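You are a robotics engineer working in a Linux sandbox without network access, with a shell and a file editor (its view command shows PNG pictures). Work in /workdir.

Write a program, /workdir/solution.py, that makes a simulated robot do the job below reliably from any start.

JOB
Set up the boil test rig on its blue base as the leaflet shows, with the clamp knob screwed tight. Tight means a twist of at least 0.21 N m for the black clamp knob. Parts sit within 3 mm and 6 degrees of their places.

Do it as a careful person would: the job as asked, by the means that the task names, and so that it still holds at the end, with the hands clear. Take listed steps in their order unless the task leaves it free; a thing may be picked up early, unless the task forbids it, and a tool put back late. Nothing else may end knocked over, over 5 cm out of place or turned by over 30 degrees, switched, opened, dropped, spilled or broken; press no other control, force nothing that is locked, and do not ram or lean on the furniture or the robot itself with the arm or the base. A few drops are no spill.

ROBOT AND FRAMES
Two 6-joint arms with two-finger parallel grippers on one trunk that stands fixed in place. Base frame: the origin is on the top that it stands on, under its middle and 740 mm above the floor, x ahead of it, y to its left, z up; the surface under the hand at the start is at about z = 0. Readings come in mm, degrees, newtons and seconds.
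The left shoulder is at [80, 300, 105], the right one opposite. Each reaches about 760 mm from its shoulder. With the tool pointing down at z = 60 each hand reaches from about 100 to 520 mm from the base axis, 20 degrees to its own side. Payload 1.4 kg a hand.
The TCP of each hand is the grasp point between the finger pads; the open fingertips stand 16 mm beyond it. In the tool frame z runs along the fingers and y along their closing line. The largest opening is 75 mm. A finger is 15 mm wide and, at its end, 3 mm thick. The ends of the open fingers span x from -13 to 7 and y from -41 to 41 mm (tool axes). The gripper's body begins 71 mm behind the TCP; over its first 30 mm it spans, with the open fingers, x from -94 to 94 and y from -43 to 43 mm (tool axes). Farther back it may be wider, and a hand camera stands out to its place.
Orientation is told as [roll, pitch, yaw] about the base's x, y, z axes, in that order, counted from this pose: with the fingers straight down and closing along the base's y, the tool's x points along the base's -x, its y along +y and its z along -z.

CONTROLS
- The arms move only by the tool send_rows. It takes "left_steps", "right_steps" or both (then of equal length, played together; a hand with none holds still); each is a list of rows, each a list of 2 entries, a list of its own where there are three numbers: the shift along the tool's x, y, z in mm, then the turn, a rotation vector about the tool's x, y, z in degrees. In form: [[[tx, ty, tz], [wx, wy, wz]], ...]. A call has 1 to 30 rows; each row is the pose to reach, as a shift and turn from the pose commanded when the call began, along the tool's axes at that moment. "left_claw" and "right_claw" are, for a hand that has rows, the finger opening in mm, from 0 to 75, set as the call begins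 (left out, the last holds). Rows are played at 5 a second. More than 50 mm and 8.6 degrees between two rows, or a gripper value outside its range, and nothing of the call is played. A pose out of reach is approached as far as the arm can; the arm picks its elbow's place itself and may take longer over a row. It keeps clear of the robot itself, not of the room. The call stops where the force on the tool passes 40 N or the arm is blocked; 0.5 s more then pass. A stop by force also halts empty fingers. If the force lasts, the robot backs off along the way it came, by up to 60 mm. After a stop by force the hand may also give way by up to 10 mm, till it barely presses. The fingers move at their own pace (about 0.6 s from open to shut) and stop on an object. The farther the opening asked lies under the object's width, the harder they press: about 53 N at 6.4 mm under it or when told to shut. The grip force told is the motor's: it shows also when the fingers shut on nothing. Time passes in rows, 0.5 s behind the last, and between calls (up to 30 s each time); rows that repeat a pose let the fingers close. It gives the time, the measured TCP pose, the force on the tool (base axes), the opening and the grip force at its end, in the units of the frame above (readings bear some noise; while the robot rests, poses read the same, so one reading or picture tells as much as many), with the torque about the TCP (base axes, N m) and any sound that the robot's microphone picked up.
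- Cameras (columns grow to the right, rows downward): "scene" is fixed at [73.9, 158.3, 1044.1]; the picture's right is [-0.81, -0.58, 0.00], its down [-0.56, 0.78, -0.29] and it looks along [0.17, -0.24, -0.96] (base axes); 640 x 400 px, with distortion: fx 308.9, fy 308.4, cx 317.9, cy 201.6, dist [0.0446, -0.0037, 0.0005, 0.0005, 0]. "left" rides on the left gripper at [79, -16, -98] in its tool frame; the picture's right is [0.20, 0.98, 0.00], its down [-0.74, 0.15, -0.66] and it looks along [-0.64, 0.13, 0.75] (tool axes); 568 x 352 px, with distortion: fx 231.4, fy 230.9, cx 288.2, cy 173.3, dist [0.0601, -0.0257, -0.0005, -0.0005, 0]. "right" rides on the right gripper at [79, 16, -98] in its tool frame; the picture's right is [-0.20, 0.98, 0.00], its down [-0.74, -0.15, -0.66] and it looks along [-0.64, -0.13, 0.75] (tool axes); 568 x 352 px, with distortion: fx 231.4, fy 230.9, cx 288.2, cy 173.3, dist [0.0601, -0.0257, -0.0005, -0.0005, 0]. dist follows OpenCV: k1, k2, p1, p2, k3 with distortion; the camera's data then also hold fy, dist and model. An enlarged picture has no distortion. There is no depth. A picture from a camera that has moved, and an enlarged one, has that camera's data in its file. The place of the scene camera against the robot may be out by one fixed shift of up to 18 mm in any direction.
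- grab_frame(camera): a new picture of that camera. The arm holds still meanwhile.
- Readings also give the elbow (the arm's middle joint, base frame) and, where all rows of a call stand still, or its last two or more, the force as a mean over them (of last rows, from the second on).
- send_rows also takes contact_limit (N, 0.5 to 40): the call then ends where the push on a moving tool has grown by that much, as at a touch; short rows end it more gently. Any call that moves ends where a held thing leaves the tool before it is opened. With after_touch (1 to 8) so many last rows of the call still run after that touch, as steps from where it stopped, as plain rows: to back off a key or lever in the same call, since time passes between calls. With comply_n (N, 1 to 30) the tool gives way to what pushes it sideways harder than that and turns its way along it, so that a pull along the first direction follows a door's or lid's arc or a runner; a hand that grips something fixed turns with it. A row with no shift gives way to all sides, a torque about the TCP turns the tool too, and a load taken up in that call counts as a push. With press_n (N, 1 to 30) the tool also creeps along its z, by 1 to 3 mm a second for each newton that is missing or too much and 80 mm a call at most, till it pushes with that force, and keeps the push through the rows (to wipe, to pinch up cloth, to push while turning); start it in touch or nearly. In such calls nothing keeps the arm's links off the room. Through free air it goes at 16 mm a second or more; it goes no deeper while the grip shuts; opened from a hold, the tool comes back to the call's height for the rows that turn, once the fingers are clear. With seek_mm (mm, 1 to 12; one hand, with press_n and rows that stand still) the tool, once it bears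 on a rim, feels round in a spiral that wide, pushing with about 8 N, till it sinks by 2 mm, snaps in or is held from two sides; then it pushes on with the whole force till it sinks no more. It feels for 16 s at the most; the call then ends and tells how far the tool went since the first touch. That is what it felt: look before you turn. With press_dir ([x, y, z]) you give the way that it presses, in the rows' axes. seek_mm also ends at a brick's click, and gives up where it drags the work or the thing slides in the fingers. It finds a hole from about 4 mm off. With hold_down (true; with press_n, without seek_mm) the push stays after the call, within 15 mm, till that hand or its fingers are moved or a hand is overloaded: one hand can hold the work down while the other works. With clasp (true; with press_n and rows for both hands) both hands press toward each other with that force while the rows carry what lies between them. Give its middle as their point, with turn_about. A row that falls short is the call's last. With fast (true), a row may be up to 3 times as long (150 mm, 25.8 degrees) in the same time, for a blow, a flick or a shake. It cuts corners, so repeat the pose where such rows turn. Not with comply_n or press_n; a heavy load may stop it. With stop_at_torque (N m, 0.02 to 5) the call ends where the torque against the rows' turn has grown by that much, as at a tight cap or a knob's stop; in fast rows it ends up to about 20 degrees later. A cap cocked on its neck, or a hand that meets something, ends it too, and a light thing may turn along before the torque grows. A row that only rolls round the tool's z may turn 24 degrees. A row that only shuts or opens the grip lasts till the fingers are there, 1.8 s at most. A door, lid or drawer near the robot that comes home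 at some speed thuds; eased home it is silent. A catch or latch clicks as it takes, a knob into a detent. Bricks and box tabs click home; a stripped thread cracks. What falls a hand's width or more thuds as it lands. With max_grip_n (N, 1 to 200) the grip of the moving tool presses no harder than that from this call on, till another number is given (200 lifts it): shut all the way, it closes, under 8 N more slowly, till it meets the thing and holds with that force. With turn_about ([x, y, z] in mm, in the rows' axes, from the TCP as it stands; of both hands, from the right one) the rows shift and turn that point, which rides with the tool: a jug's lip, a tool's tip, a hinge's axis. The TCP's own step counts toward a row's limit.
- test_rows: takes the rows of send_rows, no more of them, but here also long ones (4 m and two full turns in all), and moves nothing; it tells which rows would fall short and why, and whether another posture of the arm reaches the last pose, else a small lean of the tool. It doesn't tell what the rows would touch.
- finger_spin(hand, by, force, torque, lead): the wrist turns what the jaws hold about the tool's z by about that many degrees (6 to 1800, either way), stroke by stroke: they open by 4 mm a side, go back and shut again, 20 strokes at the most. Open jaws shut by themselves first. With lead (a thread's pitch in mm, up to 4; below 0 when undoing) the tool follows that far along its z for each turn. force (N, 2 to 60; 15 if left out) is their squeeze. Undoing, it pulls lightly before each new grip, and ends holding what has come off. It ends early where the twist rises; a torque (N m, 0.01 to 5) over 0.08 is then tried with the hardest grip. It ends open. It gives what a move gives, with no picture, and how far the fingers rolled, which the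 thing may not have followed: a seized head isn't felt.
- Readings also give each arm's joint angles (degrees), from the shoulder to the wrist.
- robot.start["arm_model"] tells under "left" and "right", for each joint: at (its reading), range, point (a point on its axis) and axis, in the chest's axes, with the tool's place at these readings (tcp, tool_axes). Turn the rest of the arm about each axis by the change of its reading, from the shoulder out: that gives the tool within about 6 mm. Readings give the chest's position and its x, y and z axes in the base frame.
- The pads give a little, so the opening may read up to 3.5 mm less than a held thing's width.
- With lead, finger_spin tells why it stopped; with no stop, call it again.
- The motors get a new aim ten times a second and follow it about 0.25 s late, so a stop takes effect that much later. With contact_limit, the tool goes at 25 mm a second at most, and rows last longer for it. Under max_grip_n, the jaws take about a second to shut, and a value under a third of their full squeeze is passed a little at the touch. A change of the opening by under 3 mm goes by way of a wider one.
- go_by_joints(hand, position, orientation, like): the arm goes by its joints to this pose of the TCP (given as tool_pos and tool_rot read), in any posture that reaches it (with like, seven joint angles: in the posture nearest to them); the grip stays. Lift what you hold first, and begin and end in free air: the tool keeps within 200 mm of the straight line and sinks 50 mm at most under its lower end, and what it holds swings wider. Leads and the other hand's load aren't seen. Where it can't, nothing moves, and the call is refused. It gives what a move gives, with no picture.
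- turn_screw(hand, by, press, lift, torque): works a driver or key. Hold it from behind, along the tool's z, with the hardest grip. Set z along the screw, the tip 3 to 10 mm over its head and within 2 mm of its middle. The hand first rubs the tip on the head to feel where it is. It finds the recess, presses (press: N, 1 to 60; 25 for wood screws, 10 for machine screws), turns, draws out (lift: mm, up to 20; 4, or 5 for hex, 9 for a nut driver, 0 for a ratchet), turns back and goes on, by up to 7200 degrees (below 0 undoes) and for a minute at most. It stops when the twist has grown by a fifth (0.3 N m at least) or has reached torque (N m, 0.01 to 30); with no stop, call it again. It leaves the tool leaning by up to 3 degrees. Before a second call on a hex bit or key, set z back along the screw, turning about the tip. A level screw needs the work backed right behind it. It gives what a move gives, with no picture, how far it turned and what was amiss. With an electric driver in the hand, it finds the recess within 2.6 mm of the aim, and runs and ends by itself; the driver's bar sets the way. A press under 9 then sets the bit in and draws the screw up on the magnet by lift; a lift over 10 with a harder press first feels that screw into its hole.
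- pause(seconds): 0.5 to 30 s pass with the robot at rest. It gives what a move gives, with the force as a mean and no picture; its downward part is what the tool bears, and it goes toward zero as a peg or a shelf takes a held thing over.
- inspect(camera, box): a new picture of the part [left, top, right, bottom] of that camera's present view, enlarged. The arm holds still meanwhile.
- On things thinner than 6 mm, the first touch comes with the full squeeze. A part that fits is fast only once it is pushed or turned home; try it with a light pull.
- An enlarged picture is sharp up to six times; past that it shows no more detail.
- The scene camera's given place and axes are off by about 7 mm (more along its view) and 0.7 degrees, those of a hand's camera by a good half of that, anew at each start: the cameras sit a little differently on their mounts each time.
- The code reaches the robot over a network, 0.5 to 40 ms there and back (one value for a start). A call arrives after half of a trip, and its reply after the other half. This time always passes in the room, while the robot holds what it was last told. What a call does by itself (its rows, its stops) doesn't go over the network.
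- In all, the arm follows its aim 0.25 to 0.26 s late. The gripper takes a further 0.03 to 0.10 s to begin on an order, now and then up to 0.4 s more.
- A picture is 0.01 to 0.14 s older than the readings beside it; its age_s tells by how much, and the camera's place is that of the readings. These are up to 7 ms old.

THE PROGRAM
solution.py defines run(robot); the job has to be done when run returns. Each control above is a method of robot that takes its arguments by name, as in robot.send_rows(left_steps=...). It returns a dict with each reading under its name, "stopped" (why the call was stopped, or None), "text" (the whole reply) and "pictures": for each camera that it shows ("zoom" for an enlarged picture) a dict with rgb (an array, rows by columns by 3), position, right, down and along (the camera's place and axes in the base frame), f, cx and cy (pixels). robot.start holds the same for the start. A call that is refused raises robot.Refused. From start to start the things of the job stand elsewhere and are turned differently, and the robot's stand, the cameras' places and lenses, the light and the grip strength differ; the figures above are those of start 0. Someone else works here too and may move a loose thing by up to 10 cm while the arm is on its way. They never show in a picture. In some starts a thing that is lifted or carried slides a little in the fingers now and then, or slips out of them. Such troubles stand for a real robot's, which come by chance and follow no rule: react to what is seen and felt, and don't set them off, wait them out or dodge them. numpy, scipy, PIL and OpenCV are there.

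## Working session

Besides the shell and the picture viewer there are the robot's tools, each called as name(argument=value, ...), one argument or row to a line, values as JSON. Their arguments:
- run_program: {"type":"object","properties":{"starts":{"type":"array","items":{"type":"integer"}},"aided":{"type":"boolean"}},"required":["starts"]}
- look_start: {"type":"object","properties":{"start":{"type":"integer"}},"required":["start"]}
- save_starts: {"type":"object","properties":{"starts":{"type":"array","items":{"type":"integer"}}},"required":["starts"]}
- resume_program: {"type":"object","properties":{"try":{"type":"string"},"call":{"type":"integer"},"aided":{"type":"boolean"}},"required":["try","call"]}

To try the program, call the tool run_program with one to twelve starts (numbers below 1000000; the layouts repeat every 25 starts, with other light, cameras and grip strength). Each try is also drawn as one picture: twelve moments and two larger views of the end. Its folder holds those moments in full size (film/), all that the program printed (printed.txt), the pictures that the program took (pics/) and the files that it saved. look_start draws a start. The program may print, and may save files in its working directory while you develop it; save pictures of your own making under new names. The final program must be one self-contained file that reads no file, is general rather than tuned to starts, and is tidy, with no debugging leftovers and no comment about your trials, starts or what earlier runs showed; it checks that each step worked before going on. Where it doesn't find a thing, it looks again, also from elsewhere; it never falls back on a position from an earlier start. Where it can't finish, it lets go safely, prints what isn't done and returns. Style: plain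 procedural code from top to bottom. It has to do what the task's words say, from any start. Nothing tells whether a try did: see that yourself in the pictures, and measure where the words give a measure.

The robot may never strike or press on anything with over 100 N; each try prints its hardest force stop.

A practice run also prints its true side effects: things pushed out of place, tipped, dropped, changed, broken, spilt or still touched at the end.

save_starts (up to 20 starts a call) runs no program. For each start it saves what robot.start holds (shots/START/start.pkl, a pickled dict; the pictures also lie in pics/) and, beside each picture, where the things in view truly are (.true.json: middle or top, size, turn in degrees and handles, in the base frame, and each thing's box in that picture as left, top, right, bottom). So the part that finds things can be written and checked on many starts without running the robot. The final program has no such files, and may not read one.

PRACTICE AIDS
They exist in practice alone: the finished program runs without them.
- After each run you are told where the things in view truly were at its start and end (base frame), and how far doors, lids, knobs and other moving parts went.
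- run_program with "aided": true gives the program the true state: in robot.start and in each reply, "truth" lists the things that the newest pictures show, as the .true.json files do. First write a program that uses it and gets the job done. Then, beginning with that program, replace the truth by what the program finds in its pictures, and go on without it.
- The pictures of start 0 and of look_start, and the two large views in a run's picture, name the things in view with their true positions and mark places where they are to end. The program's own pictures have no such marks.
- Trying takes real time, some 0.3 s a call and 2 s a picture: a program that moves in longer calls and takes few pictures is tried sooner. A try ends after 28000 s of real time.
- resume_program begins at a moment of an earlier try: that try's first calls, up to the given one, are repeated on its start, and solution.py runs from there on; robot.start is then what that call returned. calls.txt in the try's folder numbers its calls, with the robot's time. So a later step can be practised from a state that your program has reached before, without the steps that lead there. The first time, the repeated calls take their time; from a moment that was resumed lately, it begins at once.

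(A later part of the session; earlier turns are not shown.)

```bash
cd /workdir; cat src/a_kin.py src/b_mesh.py src/c_fit.py
```

```text
import math

import cv2
import numpy as np
from scipy.sparse.csgraph import dijkstra
from scipy.spatial.transform import Rotation


class Record:
    """A few named values."""

    def __init__(self, **values):
        self.__dict__.update(values)


class Trouble(Exception):
    """A step that could not be done as planned."""


# ---------------------------------------------------------------- poses
# A pose is a 4 x 4 matrix in millimetres, or an array of them; angles are in degrees.

X, Y, Z = np.eye(3)
HANDS = ("left", "right")


def unit(v):
    v = np.asarray(v, float)
    return v / np.maximum(np.linalg.norm(v, axis=-1, keepdims=True), 1e-12)


def norm(v):
    return float(np.linalg.norm(v))


def turn(rotvec):
    return cv2.Rodrigues(np.radians(np.asarray(rotvec, float)))[0]


def spin(axis, angles):
    """Turns about one unit axis by an array of angles."""
    x, y, z = axis
    K, a = np.array([[0, -z, y], [z, 0, -x], [-y, x, 0]]), np.radians(angles)[..., None, None]
    return np.eye(3) + np.sin(a) * K + (1 - np.cos(a)) * (K @ K)


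def rotvec_of(R):
    return Rotation.from_matrix(R).as_rotvec(degrees=True)


def pose(p=(0, 0, 0), R=np.eye(3)):
    T = np.zeros((np.shape(p)[:-1] or np.shape(R)[:-2]) + (4, 4))
    T[..., :3, :3], T[..., :3, 3], T[..., 3, 3] = R, p, 1
    return T


def inverse(T):
    back = np.swapaxes(T[..., :3, :3], -1, -2)
    return pose(-(back @ T[..., :3, 3:])[..., 0], back)


def apply(T, points):
    shift = T[..., None, :3, 3] if T.ndim > 2 and np.ndim(points) > 1 else T[..., :3, 3]
    return np.asarray(points, float) @ np.swapaxes(T[..., :3, :3], -1, -2) + shift


def shifted(T, shift):
    return pose(T[..., :3, 3] + shift, T[..., :3, :3])


def turned(T, rotvec, about):
    R = turn(rotvec)
    return pose(about - R @ about, R) @ T


def angle_between(a, b):
    return math.degrees(math.acos(np.clip(unit(a) @ unit(b), -1, 1)))


def wrap(angle, period=360.0):
    return (angle + period / 2) % period - period / 2


def heading(angle):
    return np.array([math.cos(math.radians(angle)), math.sin(math.radians(angle)), 0.0])


def bearing(v):
    return math.degrees(math.atan2(v[1], v[0]))


def between(A, B, s):
    return pose(A[:3, 3] + s * (B[:3, 3] - A[:3, 3]), turn(s * rotvec_of(B[:3, :3] @ A[:3, :3].T)) @ A[:3, :3])


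def gap(A, B):
    return norm(A[:3, 3] - B[:3, 3]), norm(rotvec_of(A[:3, :3] @ B[:3, :3].T))


TOOL_DOWN = np.diag([-1.0, 1.0, -1.0])


def tool_axes(yaw, lean):
    """Fingers closing level, leaning from straight down toward the heading yaw."""
    return turn(Z * yaw) @ turn(-Y * lean) @ TOOL_DOWN


# ---------------------------------------------------------------- arm kinematics
# Joint values here: swing, shoulder, elbow, wrist pitch, wrist yaw, roll, the same way round for both arms.

FOOT = {"left": pose([60, 300, 0]), "right": pose([60, -300, 0])}
SHOULDER = np.array([20.0, 0.0, 105.0])
UPPER_ARM = np.array([0.0, 0.0, 264.0])
FOREARM = np.array([245.0, 0.0, 60.0])
WRIST = np.array([74.0, 0.0, 0.0])
FLANGE_TO_TOOL = pose([166.3, 0.0, -44.0], np.array([[0.0, 0, 1], [0, 1, 0], [-1, 0, 0]]))
JOINT_AXES = np.array([Z, Y, Y, Y, -Z, X])
JOINT_STEPS = np.array([0 * X, SHOULDER, UPPER_ARM, FOREARM, WRIST, 0 * X])
LOWEST = np.array([-148.0, -88, -60, -88, -82, -118])
HIGHEST = np.array([148.0, 118, 85, 88, 82, 118])
LINK_MASSES = ((1.47, (0, 0, 132)), (0.98, (122, 0, 54)), (0.47, (55, 0, 30)), (0.4, (30, 0, 0)), (0.6, (85, 0, 0)))
LEAST_WRIST_REACH = 60.0


def chain(foot, q):
    """The frames of the six links and of the tool, for one set of joint values or an array of them."""
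    frames = [foot]
    for step, axis, angle in zip(JOINT_STEPS, JOINT_AXES, np.moveaxis(q, -1, 0)):
        frames.append(frames[-1] @ pose(step, spin(axis, angle)))
    return frames[1:] + [frames[-1] @ FLANGE_TO_TOOL]


def wrist_reach(q):
    """How far the wrist stands out from the swing axis; near it, a tool pose no longer tells the swing."""
    a, b, c = np.moveaxis(np.radians(np.cumsum(q[..., 1:4], -1)), -1, 0)
    return SHOULDER[0] + UPPER_ARM[2] * np.sin(a) + FOREARM[0] * np.cos(b) + FOREARM[2] * np.sin(b) + WRIST[0] * np.cos(c)


def joint_room(q):
    """About how many degrees a posture keeps from the joints' limits and from the swing axis."""
    return np.minimum(np.minimum(q - LOWEST, HIGHEST - q).min(-1), (wrist_reach(q) - LEAST_WRIST_REACH) / 3)


def joint_screws(frames):
    """For each joint a column: how one degree of it shifts and turns the hand's space at the foot."""
    links = np.stack(frames[:6], -3)
    axes = (links[..., :3, :3] @ JOINT_AXES[..., None])[..., 0]
    return np.swapaxes(np.concatenate([np.radians(np.cross(links[..., :3, 3], axes)), axes], -1), -1, -2)


def weight_torques(frames, screws):
    """The torques of the arm's own weight on its joints, in N m."""
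    torques, mass, moment = np.zeros(screws.shape[:-1]), 0.0, 0.0
    for joint in range(5, 0, -1):
        kg, centre = LINK_MASSES[joint - 1]
        mass, moment = mass + kg, moment + kg * apply(frames[joint], centre)
        rise = mass * np.degrees(screws[..., 2, joint]) + np.cross(screws[..., 3:, joint], moment)[..., 2]
        torques[..., joint] = -0.00981 * rise
    return torques


def solve_joints(foot, T):
    """The joint values for tool poses; a pose out of reach gets an elbow beyond its limit."""
    T = inverse(foot) @ T
    x, z = T[..., :3, 0], T[..., :3, 2]
    w = T[..., :3, 3] - 166.3 * z - 44.0 * x
    swing = np.arctan2(w[..., 1], w[..., 0])
    c, s = np.cos(swing), np.sin(swing)
    z_out, z_side = c * z[..., 0] + s * z[..., 1], c * z[..., 1] - s * z[..., 0]
    x_out = c * x[..., 0] + s * x[..., 1]
    y_out = c * T[..., 0, 1] + s * T[..., 1, 1]
    pitch = np.arctan2(-z[..., 2], z_out)
    yaw = -np.arcsin(np.clip(z_side, -1, 1))
    sp, cp = np.sin(pitch), np.cos(pitch)
    roll = np.arctan2(sp * y_out + cp * T[..., 2, 1], -(sp * x_out + cp * x[..., 2]))
    out = np.hypot(w[..., 0], w[..., 1]) - SHOULDER[0] - WRIST[0] * cp
    up = w[..., 2] - SHOULDER[2] + WRIST[0] * sp
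    a, b, d = norm(UPPER_ARM), norm(FOREARM), np.hypot(out, up)
    shoulder = np.arctan2(out, up) - np.arccos(np.clip((a * a + d * d - b * b) / (2 * a * d), -1, 1))
    elbow = np.arccos(np.clip((d * d - a * a - b * b) / (2 * a * b), -1, 1)) - math.atan2(FOREARM[0], FOREARM[2])
    return np.degrees(np.stack([swing, shoulder, elbow, pitch - shoulder - elbow, yaw, roll], -1))


def joint_reading(hand, reading):
    a, side = reading[hand + "_joint angles"], -1 if hand == "left" else 1
    return np.array([side * a[0], a[1], a[3] - 90, a[4], side * (a[5] - 90), side * a[6]])


# ---------------------------------------------------------------- meshes

def loft(rings, closed=False):
    """A solid through a row of outlines with equally many points; capped, or closed on itself like a tyre."""
    rings = np.asarray(rings, float)
    m, n = rings.shape[:2]
    i, j = np.meshgrid(np.arange(m if closed else m - 1), np.arange(n), indexing="ij")
    a, b, c, d = (((i + di) % m * n + (j + dj) % n).ravel() for di, dj in ((0, 0), (0, 1), (1, 1), (1, 0)))
    faces = [np.stack([a, b, c], 1), np.stack([a, c, d], 1)]
    if not closed:
        k = np.arange(1, n - 1)
        faces += [np.stack([0 * k, k + 1, k], 1), np.stack([0 * k, k, k + 1], 1) + (m - 1) * n]
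    return rings.reshape(-1, 3), np.vstack(faces)


def lathe(profile, at=(0, 0), closed=False, sides=40):
    """Turn a profile of (radius, height) about an upright axis."""
    a = np.arange(sides) * 2 * math.pi / sides
    grow = 1 + (1 - math.cos(math.pi / sides)) * 2 / 3
    return loft([np.stack([at[0] + grow * r * np.cos(a), at[1] + grow * r * np.sin(a), z + 0 * a], 1)
                 for r, z in profile], closed)


def prism(profile, at=(0, 0), closed=False):
    """A solid of rectangular sections (half length in x, half length in y, height)."""
    return loft([[(at[0] + sx * hx, at[1] + sy * hy, z) for sx, sy in ((1, 1), (-1, 1), (-1, -1), (1, -1))]
                 for hx, hy, z in profile], closed)


def square(profile, at=(0, 0), closed=False):
    return prism([(h, h, z) for h, z in profile], at, closed)


def placed(T, solid):
    return apply(T, solid[0]), solid[1]


def mesh(*solids, sharp=0.85):
    """Join solids and list their edges with the two faces at each; sharp is the cosine under which a fold shows."""
    starts = np.cumsum([0] + [len(v) for v, _ in solids])
    V = np.vstack([v for v, _ in solids])
    F = np.vstack([f + s for (_, f), s in zip(solids, starts)])
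    N = unit(np.cross(V[F[:, 1]] - V[F[:, 0]], V[F[:, 2]] - V[F[:, 0]]))
    ends = np.sort(np.stack([F, np.roll(F, -1, 1)], 2).reshape(-1, 2), 1)
    order = np.lexsort(ends.T)
    ends, sides = ends[order][::2], (order // 3).reshape(-1, 2)
    bend = (N[sides[:, 0]] * N[sides[:, 1]]).sum(1)
    real = bend < 0.99999
    middle = (V.min(0) + V.max(0)) / 2
    return {"V": V, "F": F, "N": N, "D": (N * V[F[:, 0]]).sum(1), "ends": ends[real], "sides": sides[real],
            "fold": bend[real] < sharp, "middle": middle, "radius": np.linalg.norm(V - middle, axis=1).max()}


def hidden(shape, eye, points, margin=0.5):
    """Which points does the shape hide from the eye? All in the shape's own frame."""
    rays = points - eye
    to_middle = shape["middle"] - eye
    along = np.clip(rays @ to_middle / (rays * rays).sum(1), 0, 1)
    near = np.flatnonzero(np.linalg.norm(along[:, None] * rays - to_middle, axis=1) < shape["radius"])
    result = np.zeros(len(points), bool)
    height = shape["N"] @ eye - shape["D"]
    front = height > 0
    if len(near) and front.any():
        a, b, c = (shape["V"][shape["F"][front]] - eye).transpose(1, 0, 2)
        rays = rays[near].astype(np.float32)
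        walls = [rays @ np.cross(u, v).astype(np.float32).T for u, v in ((b, a), (c, b), (a, c))]
        i, j = np.nonzero((walls[0] >= 0) & (walls[1] >= 0) & (walls[2] >= 0))
        slope = (rays[i] * shape["N"][front][j]).sum(1)
        reach = -height[front][j] / np.minimum(slope, -1e-9)
        result[near[i[(1 - reach) * np.linalg.norm(rays[i], axis=1) > margin]]] = True
    return result


def edge_points(shape, eye, count, wanted=None):
    """About count points along the edges that show from the eye, of those that wanted() picks.

    Gives their places, their directions, the length that each counts for, and what share of all was picked.
    """
    front = (shape["N"] @ eye > shape["D"])[shape["sides"]]
    outline = front[:, 0] != front[:, 1]
    use = np.flatnonzero(outline | (front[:, 0] & shape["fold"]))
    a, b = shape["V"][shape["ends"][use]].transpose(1, 0, 2)
    length = np.linalg.norm(np.cross(b - a, unit(a - eye)), axis=1) + 1e-9
    total, share = np.cumsum(length), 1.0
    for _ in range(2):
        spots = np.arange(0.5, count / max(share, 0.05)) * total[-1] / count * max(share, 0.05)
        k = np.searchsorted(total[:-1], spots)
        points = b[k] - ((total[k] - spots) / length[k])[:, None] * (b - a)[k]
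        keep = wanted(points) if wanted else np.ones(len(k), bool)
        share = keep.mean()
        if share > 0.6:
            break
    keep[keep] = ~hidden(shape, eye, points[keep])
    return points[keep], unit(b - a)[k[keep]], np.where(outline[use][k[keep]], 1.0, 0.7) * total[-1] / len(k), share


# ---------------------------------------------------------------- pictures and edge fitting
# A picture keeps its lens data and its tones on a log scale, so that edges count alike in light and shade.
# It may also tell which of its cells are clear of all that is known already; then only those count.

CELL = 4
LOG_TONE = np.log(np.arange(256) + 20.0).astype(np.float32)


def picture_of(shot):
    rgb = np.ascontiguousarray(shot["rgb"])
    return {"rgb": rgb, "tone": cv2.GaussianBlur(LOG_TONE[rgb], (0, 0), 0.7), "f": float(shot["f"]),
            "centre": np.array([shot["cx"], shot["cy"]], float), "size": np.array(rgb.shape[1::-1])}


def project(pic, points):
    return pic["f"] * points[..., :2] / np.maximum(points[..., 2:], 1.0) + pic["centre"]


def in_frame(pic, points, border=3):
    uv = project(pic, points)
    inside = (points[..., 2] > 15) & (uv >= border).all(-1) & (uv < pic["size"] - 1 - border).all(-1)
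    if "clear" in pic:
        inside[inside] = pic["clear"][tuple(uv[inside].astype(int).T // CELL)]
    return inside


def sample(image, uv):
    return cv2.remap(image, uv.astype(np.float32), None, cv2.INTER_LINEAR, borderMode=cv2.BORDER_REPLICATE)


def visible_edges(pic, shape, T, count, blockers=()):
    """The shape's edge points that the picture shows; T and the blockers' poses are in the camera's frame."""
    points, ways, worth, share = edge_points(shape, inverse(T)[:3, 3], count, lambda points: in_frame(pic, apply(T, points)))
    keep = np.ones(len(points), bool)
    for other, To in blockers:
        back = inverse(To)
        keep[keep] = ~hidden(other, back[:3, 3], apply(back @ T, points[keep]))
    return points[keep], ways[keep], worth[keep], share * keep.sum() / max(len(keep), 1)


def edge_normals(pic, T, points, ways):
    seen = apply(T, points)
    uv = project(pic, seen)
    along = unit(project(pic, seen + 0.1 * ways @ T[:3, :3].T) - uv)
    return uv, np.stack([-along[:, 1], along[:, 0]], 1), along


def edge_strength(pic, uv, across, along, offsets):
    """How sharply the tone changes across each edge at each offset, less what changes along it."""
    spots = uv[:, None] + offsets[None, :, None] * across[:, None]

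    def tone(a, b):
        return sample(pic["tone"], spots + (a * across + b * along)[:, None])

    corners = tone(1, 1.5), tone(1, -1.5), tone(-1, 1.5), tone(-1, -1.5)
    step = np.linalg.norm(corners[0] + corners[1] - corners[2] - corners[3] + tone(1, 0) - tone(-1, 0), axis=2) / 3
    drift = np.linalg.norm(corners[0] - corners[1] + corners[2] - corners[3], axis=2) / 3
    return np.maximum(step - drift, 0)


def edge_candidates(pic, uv, across, along, reach):
    """For each point, the offsets of the edges found across it and how much each counts (0 to 1)."""
    offsets = np.arange(-reach - 1, reach + 2.0)
    g = edge_strength(pic, uv, across, along, offsets)
    before, here, after = g[:, :-2], g[:, 1:-1], g[:, 2:]
    peak = (here > before) & (here >= after)
    exact = offsets[1:-1] + np.clip(0.5 * (after - before) / np.maximum(2 * here - before - after, 1e-6), -0.5, 0.5)
    weight = np.where(peak, here ** 2 / (here ** 2 + 0.06 ** 2), 0) * (0.5 + 0.5 * here / (here.max(1, keepdims=True) + 1e-6))
    best = np.argsort(-weight, 1)[:, :5]
    return np.take_along_axis(exact, best, 1), np.take_along_axis(weight, best, 1)


def match(found, weight, offset, spread):
    """Each point's distance to the edge that best explains it, and the trust in that."""
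    likely = weight * np.exp(-0.5 * ((found - offset[:, None]) / spread) ** 2)
    total = likely.sum(1)
    return (likely * found).sum(1) / np.maximum(total, 1e-9) - offset, total / (total + 0.15)


def motion_rows(pic, T, points, across, middle):
    """Pixels that each point moves across its edge per mm and degree of the shape's own motion."""
    seen = apply(T, points)
    flat = seen[:, :2] / seen[:, 2:]
    pull = np.column_stack([across, -(across * flat).sum(1)]) * (pic["f"] / seen[:, 2:]) @ T[:3, :3]
    return np.hstack([pull, np.radians(np.cross(points - middle, pull))])


def nudge(step, middle):
    R = turn(step[3:])
    return pose(middle + step[:3] - R @ middle, R)


def nudge_of(T, middle):
    return np.concatenate([apply(T, middle) - middle, rotvec_of(T[:3, :3])])


def fit_pose(shape, T, sights, prior, reach=(10, 5, 2.5), count=320, start=np.zeros(6)):
    """Move a shape from T, nudged by start, till its edges lie on those in the pictures.

    sights holds (picture, camera pose, blockers); prior is the information (6 x 6) that holds the shape to T, on
    its own axes. Gives the pose, the share of its edges that is in view, the share of these that was found, the
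    evidence (the length found beyond chance) and the information that the pictures add.
    """
    middle = shape["middle"]
    fit = Record(pose=T @ nudge(start, middle), in_view=0.0, share=0.0, evidence=0.0, told=np.zeros((6, 6)))
    for pixels in reach:
        data, fit.in_view = [], 0.0
        for pic, C, blockers in sights:
            back = inverse(C)
            points, ways, worth, in_view = visible_edges(pic, shape, back @ fit.pose, count, [(m, back @ To) for m, To in blockers])
            fit.in_view = max(fit.in_view, in_view)
            if len(points) > 5:
                uv, across, along = edge_normals(pic, back @ fit.pose, points, ways)
                data.append((motion_rows(pic, back @ fit.pose, points, across, middle), worth,
                             *edge_candidates(pic, uv, across, along, math.ceil(max(1.5 * pixels, 4)))))
        if not data:
            break
        J, worth, found, weight = (np.concatenate(column) for column in zip(*data))
        gone, step = nudge_of(inverse(T) @ fit.pose, middle), np.zeros(6)
        for spread in pixels * np.array([0.8, 0.8, 0.65, 0.5, 0.4, 0.4]):
            miss, trust = match(found, weight, J @ step, spread)
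            w = trust * worth / (worth.max() * POINTS_PER_CLUE * max(spread, 1.0) ** 2)
            fit.told = J.T @ (J * w[:, None])
            step += np.linalg.solve(fit.told + prior, J.T @ (w * miss) - prior @ (gone + step))
        met = (weight * np.exp(-0.5 * ((found - (J @ step)[:, None]) / max(0.55 * reach[-1], 1.3)) ** 2)).max(1)
        fit.pose, fit.share, fit.evidence = fit.pose @ nudge(step, middle), met @ worth / worth.sum(), (met - CHANCE) @ worth
    return fit


CHANCE = 0.42
POINTS_PER_CLUE = 6.0


def held_by(mm, degrees):
    return np.diag(1.0 / np.concatenate([np.broadcast_to(mm, 3), np.broadcast_to(degrees, 3)]) ** 2)


def edge_maps(pic, shrink):
    """For eight directions, how much of an edge runs that way at each pixel of the shrunk picture."""
    tone = cv2.resize(pic["tone"], None, fx=1 / shrink, fy=1 / shrink, interpolation=cv2.INTER_AREA)
    gx, gy = (cv2.Sobel(tone, cv2.CV_32F, dx, 1 - dx, scale=0.25) for dx in (1, 0))
    xx, xy, yy = (gx * gx).sum(2), (gx * gy).sum(2), (gy * gy).sum(2)
    power = np.hypot(xx - yy, 2 * xy) * (pic["shown"][::shrink, ::shrink][:len(xx), :len(xx)] if "shown" in pic else 1)
    way, strength = np.arctan2(2 * xy, xx - yy), power / (power + 0.08 ** 2)
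    maps = [strength * np.maximum(np.cos(way - k * math.pi / 4), 0) ** 2 for k in range(8)]
    return np.array([cv2.GaussianBlur(here, (0, 0), 0.8) - 0.6 * cv2.blur(here, (13, 13)) for here in maps], np.float32)


def outline_of(kind, eye):
    """The kind's edge points as seen from about that direction."""
    cell = tuple(np.round(5 * unit(eye - kind.middle)))
    if cell not in kind.outlines:
        kind.outlines[cell] = edge_points(kind.shape, kind.middle + 350 * unit(cell), 130)[:3]
    return kind.outlines[cell]


def best_shifts(pic, kind, poses, pixels, shrink):
    """Slide the edges over the picture for each pose in the camera's frame; its best score and shift in pixels."""
    r = int(pixels / shrink)
    maps = np.pad(edge_maps(pic, shrink), [(0, 0)] + [(2 * r + 1, 2 * r + 1)] * 2)
    windows = np.lib.stride_tricks.sliding_window_view(maps, (2 * r + 1, 2 * r + 1), (1, 2))
    found = []
    for T in poses:
        points, ways, worth = outline_of(kind, -T[:3, 3] @ T[:3, :3])
        uv, across, _ = edge_normals(pic, T, points, ways)
        x, y = np.clip(np.round((uv + 0.5) / shrink + r + 0.5), 0, np.array(windows.shape[2:0:-1]) - 1).astype(int).T
        directions = np.round(np.arctan2(across[:, 1], across[:, 0]) * 8 / math.pi).astype(int) % 8
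        score = np.einsum("n,nyx->xy", worth.astype(np.float32), windows[directions, y, x]) - 0.15 * worth.sum()
        found.append((score.max(), shrink * (np.array(np.unravel_index(score.argmax(), score.shape), float) - r)))
    return found
```

```bash
cd /workdir; cat src/d_parts.py src/e_space.py
```

```text
# ---------------------------------------------------------------- the parts
# Each kind has a mesh to see it by, blocks to keep clear of, and grips as (point, turn, width, merit).

def block(centre, half, corner=0.0, R=np.eye(3)):
    return pose(centre, R), np.array(half, float), corner


def box(low, high):
    return block(np.add(low, high) / 2, np.subtract(high, low) / 2)


def drum(radius, bottom, top, at=(0, 0)):
    return block([*at, (bottom + top) / 2], [radius, radius, (top - bottom) / 2], radius)


def moved(T, blocks):
    return [(T @ P, half, corner) for P, half, corner in blocks]


def grips(width, heights, along=(0,), headings=(0,), merit=0.0):
    """The first height holds best; each one after it is a little worse."""
    return [(np.array([x, 0.0, z]), turn(Z * h), width, merit - 0.5 * i) for i, z in enumerate(heights) for x in along for h in headings]


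def by_ends(length, at=(0, 0, 0)):
    return [(np.array(at, float), turn(X * side), length, -4.0) for side in (90, -90)]


def skin_of(shape, spacing):
    """Points along a shape's sharp edges, about that far apart."""
    a, b = shape["V"][shape["ends"][shape["fold"]]].transpose(1, 0, 2)
    points = np.vstack([np.linspace(u, v, 2 + int(2 * norm(u - v) / spacing)) for u, v in zip(a, b)])
    return points[np.unique(np.floor(points / spacing), axis=0, return_index=True)[1]]


def kind(name, solids, blocks=(), holds=(), turns=1, flips=False, rests=(0,)):
    """turns: how often it maps on itself about its axis (24 when round); rests: the tilts that it can lie at."""
    shape = {**mesh(*solids), "round": turns == ROUND}
    same = pose(R=spin(Z, np.arange(turns) * 360.0 / turns))
    periods = [360 / (1 + flips) if tilt % 180 else 1 if turns == ROUND else 360 / turns for tilt in rests]
    lies = [spin(Z, np.arange(0, period, 7.5)) @ turn(X * tilt) for tilt, period in zip(rests, periods)]
    core = np.vstack([np.zeros((0, 3))] + [apply(P, 0.6 * half * np.vstack([np.eye(3), -np.eye(3)])) for P, half, _ in blocks])
    return Record(name=name, solids=solids, shape=shape, blocks=list(blocks), grips=list(holds), rests=rests, lies=np.vstack(lies),
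                  same=np.concatenate([same, same @ pose(R=turn(Y * 180))]) if flips else same,
                  middle=shape["middle"], radius=shape["radius"], foot=Z * shape["V"][:, 2].min(), skin=skin_of(shape, 7.0),
                  core=core, outlines={}, holds={})


def sleeve(half):
    return square([(9.3, -half), (11.5, -half), (11.5, half), (9.3, half), (7.6, half - 1.8), (7.6, 1.8 - half)], closed=True)


def slot(at, across):
    profile = [(47.2, 1.8, 14), (50.1, 4.85, 14), (50.1, 4.85, 28), (49, 2.7, 28), (47.2, 1.8, 26)]
    return prism([(b, a, z) if across else (a, b, z) for a, b, z in profile], at, closed=True)


ROUND = 24
STOVE, POST, BACK_SLOT, SIDE_SLOT = (-5, 22), (-5, -68), (55, 22), (-5, 88)

BASE_SOLIDS = [
    prism([(67 - back, 100 - back, z) for back, z in ((1.4, 4.3), (0.4, 4.7), (0, 5.7), (0, 12.5), (0.4, 13.5), (1.4, 13.9))]),
    lathe([(29.2, 14), (31.5, 14), (31.5, 17.5), (30.2, 17.5), (29.2, 16.5)], STOVE, closed=True),
    square([(7, 14), (7, 166.3), (4.5, 171.5)], POST), lathe([(3.7, 171.5), (3.7, 185), (2.7, 186)], POST, sides=16),
    slot(SIDE_SLOT, False), slot(BACK_SLOT, True)]
BASE = kind("blue base", BASE_SOLIDS,
            [box((-67, -100, 0), (67, 100, 14)), drum(32, 14, 18, STOVE), box((-12, -75, 14), (2, -61, 171)),
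             drum(4, 171, 186, POST), box((-55, 83, 14), (45, 93, 28)), box((50, -28, 14), (60, 72, 28))])
BENCH = mesh(*BASE_SOLIDS, prism([(150, 380, -9), (150, 380, 0)], (30, 0)))
TILE = kind("heat tile", [lathe([(26.5, -7), (28, -5.4), (28, 7), (21.9, 7), (20.9, 0.5)])],
            [drum(28, -7, 7)], grips(56, (3, 4.5, 6, 7.5)) + grips(56, (-2, -4.5), merit=-4), ROUND, rests=(0, 180))
BURNER = kind("burner", [lathe([(19, -11), (20, -10), (20, 9.1), (19, 11), (13.05, 11), (11.8, 9), (11.8, -8)])],
              [drum(20, -11, 11)], grips(40, (3, 5, 7, 9)) + by_ends(22), ROUND, rests=(0, 90, 180))
WICK = kind("wick", [lathe([(10, -15), (11, -14), (11, 14), (10, 15)])],
            [drum(11, -15, 15)], grips(22, (8, 10.5, 12, 13.5)) + by_ends(30), ROUND, True, (0, 90))
SIMMER = kind("simmer ring", [lathe([(21.5, -6), (23, -6), (23, 5), (22, 6), (13.1, 6), (13.1, 2), (21.5, 2)], closed=True)],
              [drum(23, -6, 6)], grips(46, (1.5, 3, 4.5, 6)) + grips(46, (-2, -4.5), merit=-4), ROUND, rests=(0, 180))
SPACER = kind("spacer", [sleeve(29.5)], [block((0, 0, 0), (11.5, 11.5, 29.5))], grips(23, (19, 23, 26)) + by_ends(59), 4, True, (0, 90))
POT_RING = kind("pot ring", [
    sleeve(10), prism([(23.5, 6, -10), (23.5, 6, 2)], (34.9, 0)),
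    lathe([(21.5, -10), (33, -10), (33, 2), (30.5, 2), (29.5, 1), (29.5, -7.5), (21.5, -7.5)], (90, 0), closed=True)],
    [block((0, 0, 0), (11.5, 11.5, 10)), box((11, -6, -10), (58, 6, 2)), drum(33, -10, 2, (90, 0))],
    grips(23, (2, 5, -3), headings=(0, 180)) + grips(12, (-2, 0.5), (22, 34), (0, 180), -0.5)
    + grips(66, (-1.5,), (90,), range(0, 360, 30), -3), rests=(0, 180))
POT = kind("pot", [lathe([(26, -25), (28, -23), (28, 25), (26.5, 25), (26.5, -23)])],
           [drum(28, -25, 25)], grips(56, (14, 18)) + by_ends(50), ROUND, rests=(0, 90, 180))
LID = kind("lid", [lathe([(23.5, -8.5), (25, -3), (29, -3), (29, 0), (13, 0), (13, 8.5), (9, 8.5), (7.5, 7), (7.5, -8.5)], closed=True)],
           [drum(25, -8.5, -3), drum(29, -3, 0), drum(13, 0, 8.5)],
           grips(26, (6, 7.5, 9, 10.5)) + grips(58, (-1.5, 1, -4), merit=-4), ROUND, rests=(0, 180))
BUNG = kind("bung", [lathe([(6.8, -8.5), (7.4, -0.4), (11, -0.4), (11, 8.5), (6.3, 8.5), (3.9, 4), (3.9, -8.5)], closed=True)],
            [drum(7.4, -8.5, -0.4), drum(11, -0.4, 8.5)], grips(22, (4, 6, 7.5, 9, 10.5)) + grips(22, (2, 0.5), merit=-1),
            ROUND, rests=(0, 63, 90, 180))
PROBE_ARM = kind("probe arm", [
    sleeve(10), prism([(35.8, 5.9, -10), (35.8, 5.9, 1.6)], (47.2, 0)),
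    lathe([(3, -10), (8.9, -10), (8.9, 2), (5.3, 2), (3, -2)], (90, 0), closed=True, sides=24)],
    [block((0, 0, 0), (11.5, 11.5, 10)), box((11, -6, -10), (82, 6, 2)), drum(9, -10, 2, (90, 0))],
    grips(23, (2, 5, -3), headings=(0, 180)) + grips(12, (-2, 0.5), (24, 40), (0, 180), -0.5)
    + grips(18, (-1.5,), (90,), range(0, 360, 30), -3) + by_ends(12, (30, 0, -4)), rests=(0, 90, 180, 270))
KNOB = kind("knob", [lathe([(4.3, 0), (4.3, -11), (9.6, -11), (9.6, -3), (15.7, -3), (15.7, 10), (14.9, 11)])],
            [drum(10, -11, -3), drum(16, -3, 11)], grips(32, (4, 6, 8)), ROUND, rests=(0, 53, 90, 180))
THERMOMETER = kind("thermometer", [lathe([(0.5, -44), (1.6, -39), (1.6, 32), (21, 32), (21, 43.5)])],
                   [drum(2, -44, 32), drum(21, 32, 44)], grips(42, (38, 40)) + grips(42, (35, 33.5), merit=-4), ROUND, rests=(90, 76, 180))
SCREEN = kind("draft screen", [prism([(43, 1, -45), (46, 1, -42), (46, 1, 42), (43, 1, 45)])],
              [block((0, 0, 0), (46, 1, 45))],
              grips(2, (33, 38)) + grips(2, (33, 38), (-20, 20), merit=-0.7) + grips(2, (33, 38), (-36, 36), merit=-2), 2)
LEAFLET = kind("leaflet", [placed(pose(R=turn(Y * 27)), prism([(0.5, 210, 0), (0.5, 210, 297)]))],
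               [block((68, 0, 132), (5, 212, 152), R=turn(Y * 27)), box((0, -212, 0), (193, 212, 12))])

FLAT = (TILE, SIMMER, LID, POT_RING, PROBE_ARM)
LEAFLET_ROOM = block((260, 0, 132), (8, 600, 150), R=turn(Y * 27))

# The bench's fixed furniture, from the point on the board under the middle of the blue base.
BOARD = box((-120, -380, -9), (180, 380, 0))
FURNITURE = [box((102, 122, 0), (120, 228, 15)), box((102, 247, 0), (120, 353, 15)), drum(15, 0, 43, (110, -330)),
             box((405, -1500, 0), (900, 1500, 900)), box((-900, 605, 0), (900, 900, 900)), box((-900, -1500, 650), (900, 1500, 900))]

HOLDERS = [pose((111, y, 45), turn(Z * 90)) for y in (175, 300)]


def step(part, onto, at, entry, yaw=0, drop=0):
    """A part, what takes it, and where; entry is how far it goes in, drop how far it may slide home by itself."""
    return Record(kind=part, onto=onto, seat=pose(at, turn(Z * yaw)), entry=entry, drop=drop, cost=0.0)


def slanted(upright, angle):
    """A screen's step with the screen tipped in its own plane; let go with its lower corner in the slot, it swings home."""
    side = np.sign(angle)
    tipped = shifted(turned(np.eye(4), Y * angle, (43 * side, 0, -45)), -side * np.interp(abs(angle), (8, 29), (0.8, 6.1)) * X)
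    return Record(**{**vars(upright), "seat": upright.seat @ tipped, "place": upright.place @ tipped, "cost": 3 + abs(angle) / 3})


LEAFLET_STEPS = [
    step(TILE, BASE, (*STOVE, 21), 4), step(BURNER, TILE, (0, 0, 11.5), 7), step(WICK, BURNER, (0, 0, 8), 18),
    step(SIMMER, BURNER, (0, 0, 9), 13), step(SPACER, BASE, (*POST, 43.5), 158, drop=40),
    step(POT_RING, BASE, (*POST, 83), 99, 90, 20), step(SPACER, BASE, (*POST, 122.5), 79), step(POT, POT_RING, (90, 0, 17.5), 10),
    step(LID, POT, (0, 0, 28), 6), step(BUNG, LID, (0, 0, 8.9), 8), step(PROBE_ARM, BASE, (*POST, 162), 20, 90),
    step(KNOB, BASE, (*POST, 191), 7), step(THERMOMETER, PROBE_ARM, (90, 0, -30), 76),
    step(SCREEN, BASE, (*BACK_SLOT, 59), 14, 90), step(SCREEN, BASE, (*SIDE_SLOT, 59), 14)]

PLACES = {BASE: np.eye(4)}
for each in LEAFLET_STEPS:
    each.place = PLACES[each.kind] = PLACES[each.onto] @ each.seat
    each.upright = each
    each.slanted = [slanted(each, side * angle) for angle in (8, 15, 22, 29) for side in (1, -1) if each.kind is SCREEN]

# Colours against the grey table, on the log scale: brightness, red less green, green less blue.
COLOURS = {TILE: (0.34, 0.13, 0.24), BURNER: (-0.15, 0.29, 0.67), WICK: (0.5, 0.06, 0.12), SIMMER: (0.08, 0.47, 0.44),
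           SPACER: (-0.7, 0.05, 0.1), POT_RING: (-0.55, 0.78, 0.18), POT: (-0.1, 0.04, 0.05), LID: (0.0, 0.27, 0.35),
           BUNG: (-0.15, 0.65, 0.46), PROBE_ARM: (-0.38, -0.44, 0.41), KNOB: (-0.45, 0.03, 0.04), THERMOMETER: (-0.1, 0.08, 0.1)}
GROUND_COLOURS = np.array([(0, 0, 0), (0.18, 0.19, 0.27), (-0.19, -0.16, -0.17)])


# ---------------------------------------------------------------- the robot's body and the room around it
# The robot is a set of balls (x, y, z, radius); all that it must keep clear of is a list of blocks.

def beads(a, b, radius, count):
    return np.column_stack([np.linspace(a, b, count), np.full(count, float(radius))])


FINGER_SECTIONS = np.array([(16, -5, -0.45, 2.25), (-10.6, -29, 0.4, 7.1), (-27, -42, 1.2, 14), (-49, -85, 2.3, 23), (-64, -95, 2.5, 26)])
PINCH = np.array([1.0, 0.0, 10.0])
WIDEST = 75.0


def finger_beads(z):
    back, inner, outer = (np.interp(-z, -FINGER_SECTIONS[:, 0], column) for column in FINGER_SECTIONS.T[1:])
    r = (outer - inner) / 2
    return beads((7 - r, inner + r, z), (back + r, inner + r, z), r, 2 + int((7 - back - 2 * r) / max(1.7 * r, 4.5)))


FINGER_BALLS = np.vstack([finger_beads(z) for z in (14.6, 10, 5, -1, -8, -16, -25, -36, -48, -60)])
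PALM_BALLS = np.vstack([beads((x, -32, -72), (x, 32, -72), 21, 4) for x in (-78, -55, -32, -9)]
                       + [beads((x, -42, -60), (x, 42, -60), 7, 8) for x in (-91, 4)]
                       + [beads((-44, 0, -100), (-44, 0, -190), 33, 4)])
LINK_BALLS = {1: beads((0, 0, 150), (0, 0, 264), 50, 4), 2: beads((5, 0, 50), (215, 0, 60), 47, 6),
              3: np.array([(0, 0, 0, 46), (35, 0, 45, 38), (74, 0, 56, 42), (74, 0, 0, 38.0)])}
MAST = [drum(52, 0, 48, (-5, 0)), drum(40, 48, 130, (-10, 0)), block((-88, 0, 330), (28, 28, 250), 28, turn(-Y * 18.6)),
        box((-220, -90, 560), (-30, 90, 800))]
FOOT_BLOCKS = [box((-40, -102, 0), (38, 102, 7)), drum(46, 0, 150, (6, 0))]
FOOT_ZONE = np.vstack([balls for y in (-300, 300) for balls in (beads((68, y - 79, 38), (68, y + 79, 38), 35, 7), [(60, y, 107, 50)])])
SHOULDER_ZONE = np.array([(-9, 0, 2, 57), (-14, 0, 45, 52), (-10, 0, 90, 48), (0, 0, 135, 45.0)])
TABLE = box((-2000, -2000, -500), (2000, 2000, 0))


def gripper_mesh(opening):
    finger = loft([[(7, opening / 2 + outer, z), (back, opening / 2 + outer, z), (back, opening / 2 + inner, z),
                    (7, opening / 2 + inner, z)] for z, back, inner, outer in FINGER_SECTIONS[::-1]])
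    other = finger[0] * [1, -1, 1], finger[1][:, ::-1]
    return mesh(finger, other, prism([(52, 48, -88), (52, 48, -56)], (-43, 0)), lathe([(30, -200), (30, -88)], (-44, 0), sides=8))


def hand_balls(arm, opening):
    """The fingers, and the palm with its camera, in the tool's frame."""
    finger = FINGER_BALLS + [0, opening / 2, 0, 0]
    camera = arm.given_mount[:3, 3] - 13 * arm.given_mount[:3, 2]
    return [np.vstack([finger, finger * [1, -1, 1, 1]]),
            np.vstack([PALM_BALLS, beads((-14, 0, -120), camera - 8 * Z, 11, 8), [(*camera, 21)]])]


def link_balls(frames):
    return np.concatenate([apply(frames[k], balls[:, :3]) for k, balls in LINK_BALLS.items()], -2), \
        np.concatenate([balls[:, 3] for balls in LINK_BALLS.values()])


def own_clearance(arm, q):
    """How far the hand keeps from the zones round the feet and shoulders that the robot will not enter."""
    frames = chain(arm.foot, q)
    back, balls = inverse(frames[-1]), arm.hull
    zone = np.concatenate([apply(back, FOOT_ZONE[:, :3]), apply(back @ frames[1], SHOULDER_ZONE[:, :3])], -2).astype(np.float32)
    squares = (zone ** 2).sum(-1)[..., None] - 2 * zone @ balls[:, :3].T + (balls[:, :3] ** 2).sum(1)
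    return ((np.sqrt(np.abs(squares)) - balls[:, 3]).min(-1) - np.r_[FOOT_ZONE[:, 3], SHOULDER_ZONE[:, 3]]).min(-1)


def arm_blocks(arm, q, opening=WIDEST):
    """An arm in that posture, as something for the other arm to keep clear of."""
    frames = chain(arm.foot, q)
    half = opening / 2
    palm = [box((-95, -half - 28, -92), (10, half + 28, -30)), box((-45, -half - 15, -30), (8, half + 15, 17)),
            drum(32, -200, -88, (-44, 0)), box((-14, -32, -132), (104, 32, -92))]
    return moved(frames[-1], palm) + [drum(r, p[2] - r, p[2] + r, p[:2]) for p, r in zip(*link_balls(frames))]


def stacked(blocks):
    frames, halves, corners = (np.array(column, np.float32) for column in zip(*blocks))
    return frames[:, :3, 3], frames[:, :3, :3], halves, corners, (np.abs(frames[:, :3, :3]) @ halves[..., None])[..., 0]


def clearance(balls, radii, stack, enough):
    """How far each set of balls (sets x balls x 3) keeps from the stacked blocks, counted up to enough."""
    centres, axes, halves, corners, extents = stack
    balls, radii = balls.astype(np.float32), np.asarray(radii, np.float32)
    low, high = (balls - radii[..., None]).min(1) - enough, (balls + radii[..., None]).max(1) + enough
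    pairs = np.argwhere(((low[:, None] < centres + extents) & (high[:, None] > centres - extents)).all(2))
    least = np.full(len(balls), float(enough))
    for first in range(0, len(pairs), 1000):
        i, k = pairs[first:first + 1000].T
        out = np.abs((balls[i] - centres[k, None]) @ axes[k]) - halves[k, None]
        a, b, up = out[..., 0] + corners[k, None], out[..., 1] + corners[k, None], out[..., 2]
        flat = np.sqrt(np.maximum(a, 0) ** 2 + np.maximum(b, 0) ** 2) + np.minimum(np.maximum(a, b), 0) - corners[k, None]
        far = np.sqrt(np.maximum(flat, 0) ** 2 + np.maximum(up, 0) ** 2) + np.minimum(np.maximum(flat, up), 0)
        np.minimum.at(least, i, (far - radii).min(1))
    return least


def arm_clearance(arm, q, groups, stack, enough):
    """How far the arm and the groups of balls on its tool keep from the blocks, in each posture."""
    frames = chain(arm.foot, q)
    sets = [link_balls(frames)] + [(apply(frames[-1], group[:, :3]), group[:, 3]) for group in groups]
    return np.min([clearance(balls, radii, stack, enough) for balls, radii in sets], 0)


def supports(job):
    return [TABLE] + (moved(job.bench, [BOARD]) if job.base else [])


def obstacles(job, *without):
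    """All that stands on or around the bench, the arms aside."""
    blocks = MAST + [b for arm in job.arms.values() for b in moved(arm.foot, FOOT_BLOCKS)]
    if job.base:
        blocks += moved(job.bench, FURNITURE + ([] if job.leaflet else [LEAFLET_ROOM]))
    return blocks + [b for thing in job.things if not thing.held and thing not in without for b in moved(thing.pose, thing.kind.blocks)]


def other_arm(job, arm):
    return job.arms["left" if arm.hand == "right" else "right"]


# ---------------------------------------------------------------- paths

SWEEP = np.array([7.0, 7.0, 6.0, 4.5, 3.5, 2.5])
MARGIN = 14.0
OVER_LOOSE_PARTS = box((-2000, -2000, -500), (2000, 2000, 62))


def sweep(a, b):
    """About how many millimetres the hand sweeps between two postures."""
    return np.linalg.norm((a - b) * SWEEP, axis=-1)


def find_path(job, arm, start, goal, groups, stack):
    """Postures from start to goal with free straight ways between them, high over the bench; near the ends the margins may be less."""
    ends, stacks = np.array([start, goal]), (stack, stacked([OVER_LOOSE_PARTS]))
    at_ends = np.array([arm_clearance(arm, ends, groups, blocks, MARGIN) for blocks in stacks])
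    least_room = min(2, room_of(arm, ends).min() - 0.5)
    above = solve_joints(arm.foot, shifted(chain(arm.foot, ends)[-1], np.array([20, 45, 90])[:, None, None] * Z)).reshape(-1, 6)

    def free(q, grace):
        need = np.minimum((at_ends[:, None] + 0.12 * np.maximum(sweep(q[:, None], ends) - grace, 0)).min(2), MARGIN) - 1
        return ([arm_clearance(arm, q, groups, blocks, MARGIN) for blocks in stacks] >= need).all(0) & (room_of(arm, q) >= least_room)

    def passable(a, b, grace):
        return free(np.linspace(a, b, 3 + int(sweep(a, b) / 14))[1:-1], grace).all()

    if passable(start, goal, 0):
        return ends
    for count, grace in ((120, 0), (250, 0), (300, 60)):
        mix, tuck = job.dice.uniform(-0.3, 1.3, (count, 1)).clip(0, 1), job.dice.uniform(0, 1, (count, 1)) ** 2
        nodes = start + mix * (goal - start)
        nodes += tuck * (arm.home - nodes) * [0, 1, 1, 0.5, 0.5, 0] + job.dice.normal(size=(count, 6)) * 50 / SWEEP
        nodes = np.vstack([above, np.clip(nodes, LOWEST + 8, HIGHEST - 8)])
        nodes = np.vstack([ends, nodes[free(nodes, grace)]])
        lengths, sound = sweep(nodes[:, None], nodes) + 30, set()
        for _ in range(count):
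            before = dijkstra(lengths, indices=1, return_predecessors=True)[1]
            if before[0] < 0:
                break
            route = [0]
            while route[-1] != 1:
                route.append(before[route[-1]])
            for a, b in zip(route, route[1:]):
                if (a, b) not in sound and not passable(nodes[a], nodes[b], grace):
                    lengths[a, b] = lengths[b, a] = np.inf
                    break
                sound.add((a, b))
            else:
                return nodes[route]
    arm.barred += [goal] * int(sweep(goal, arm.home) > 100)
    raise Trouble(f"no free way for the {arm.hand} arm")
```

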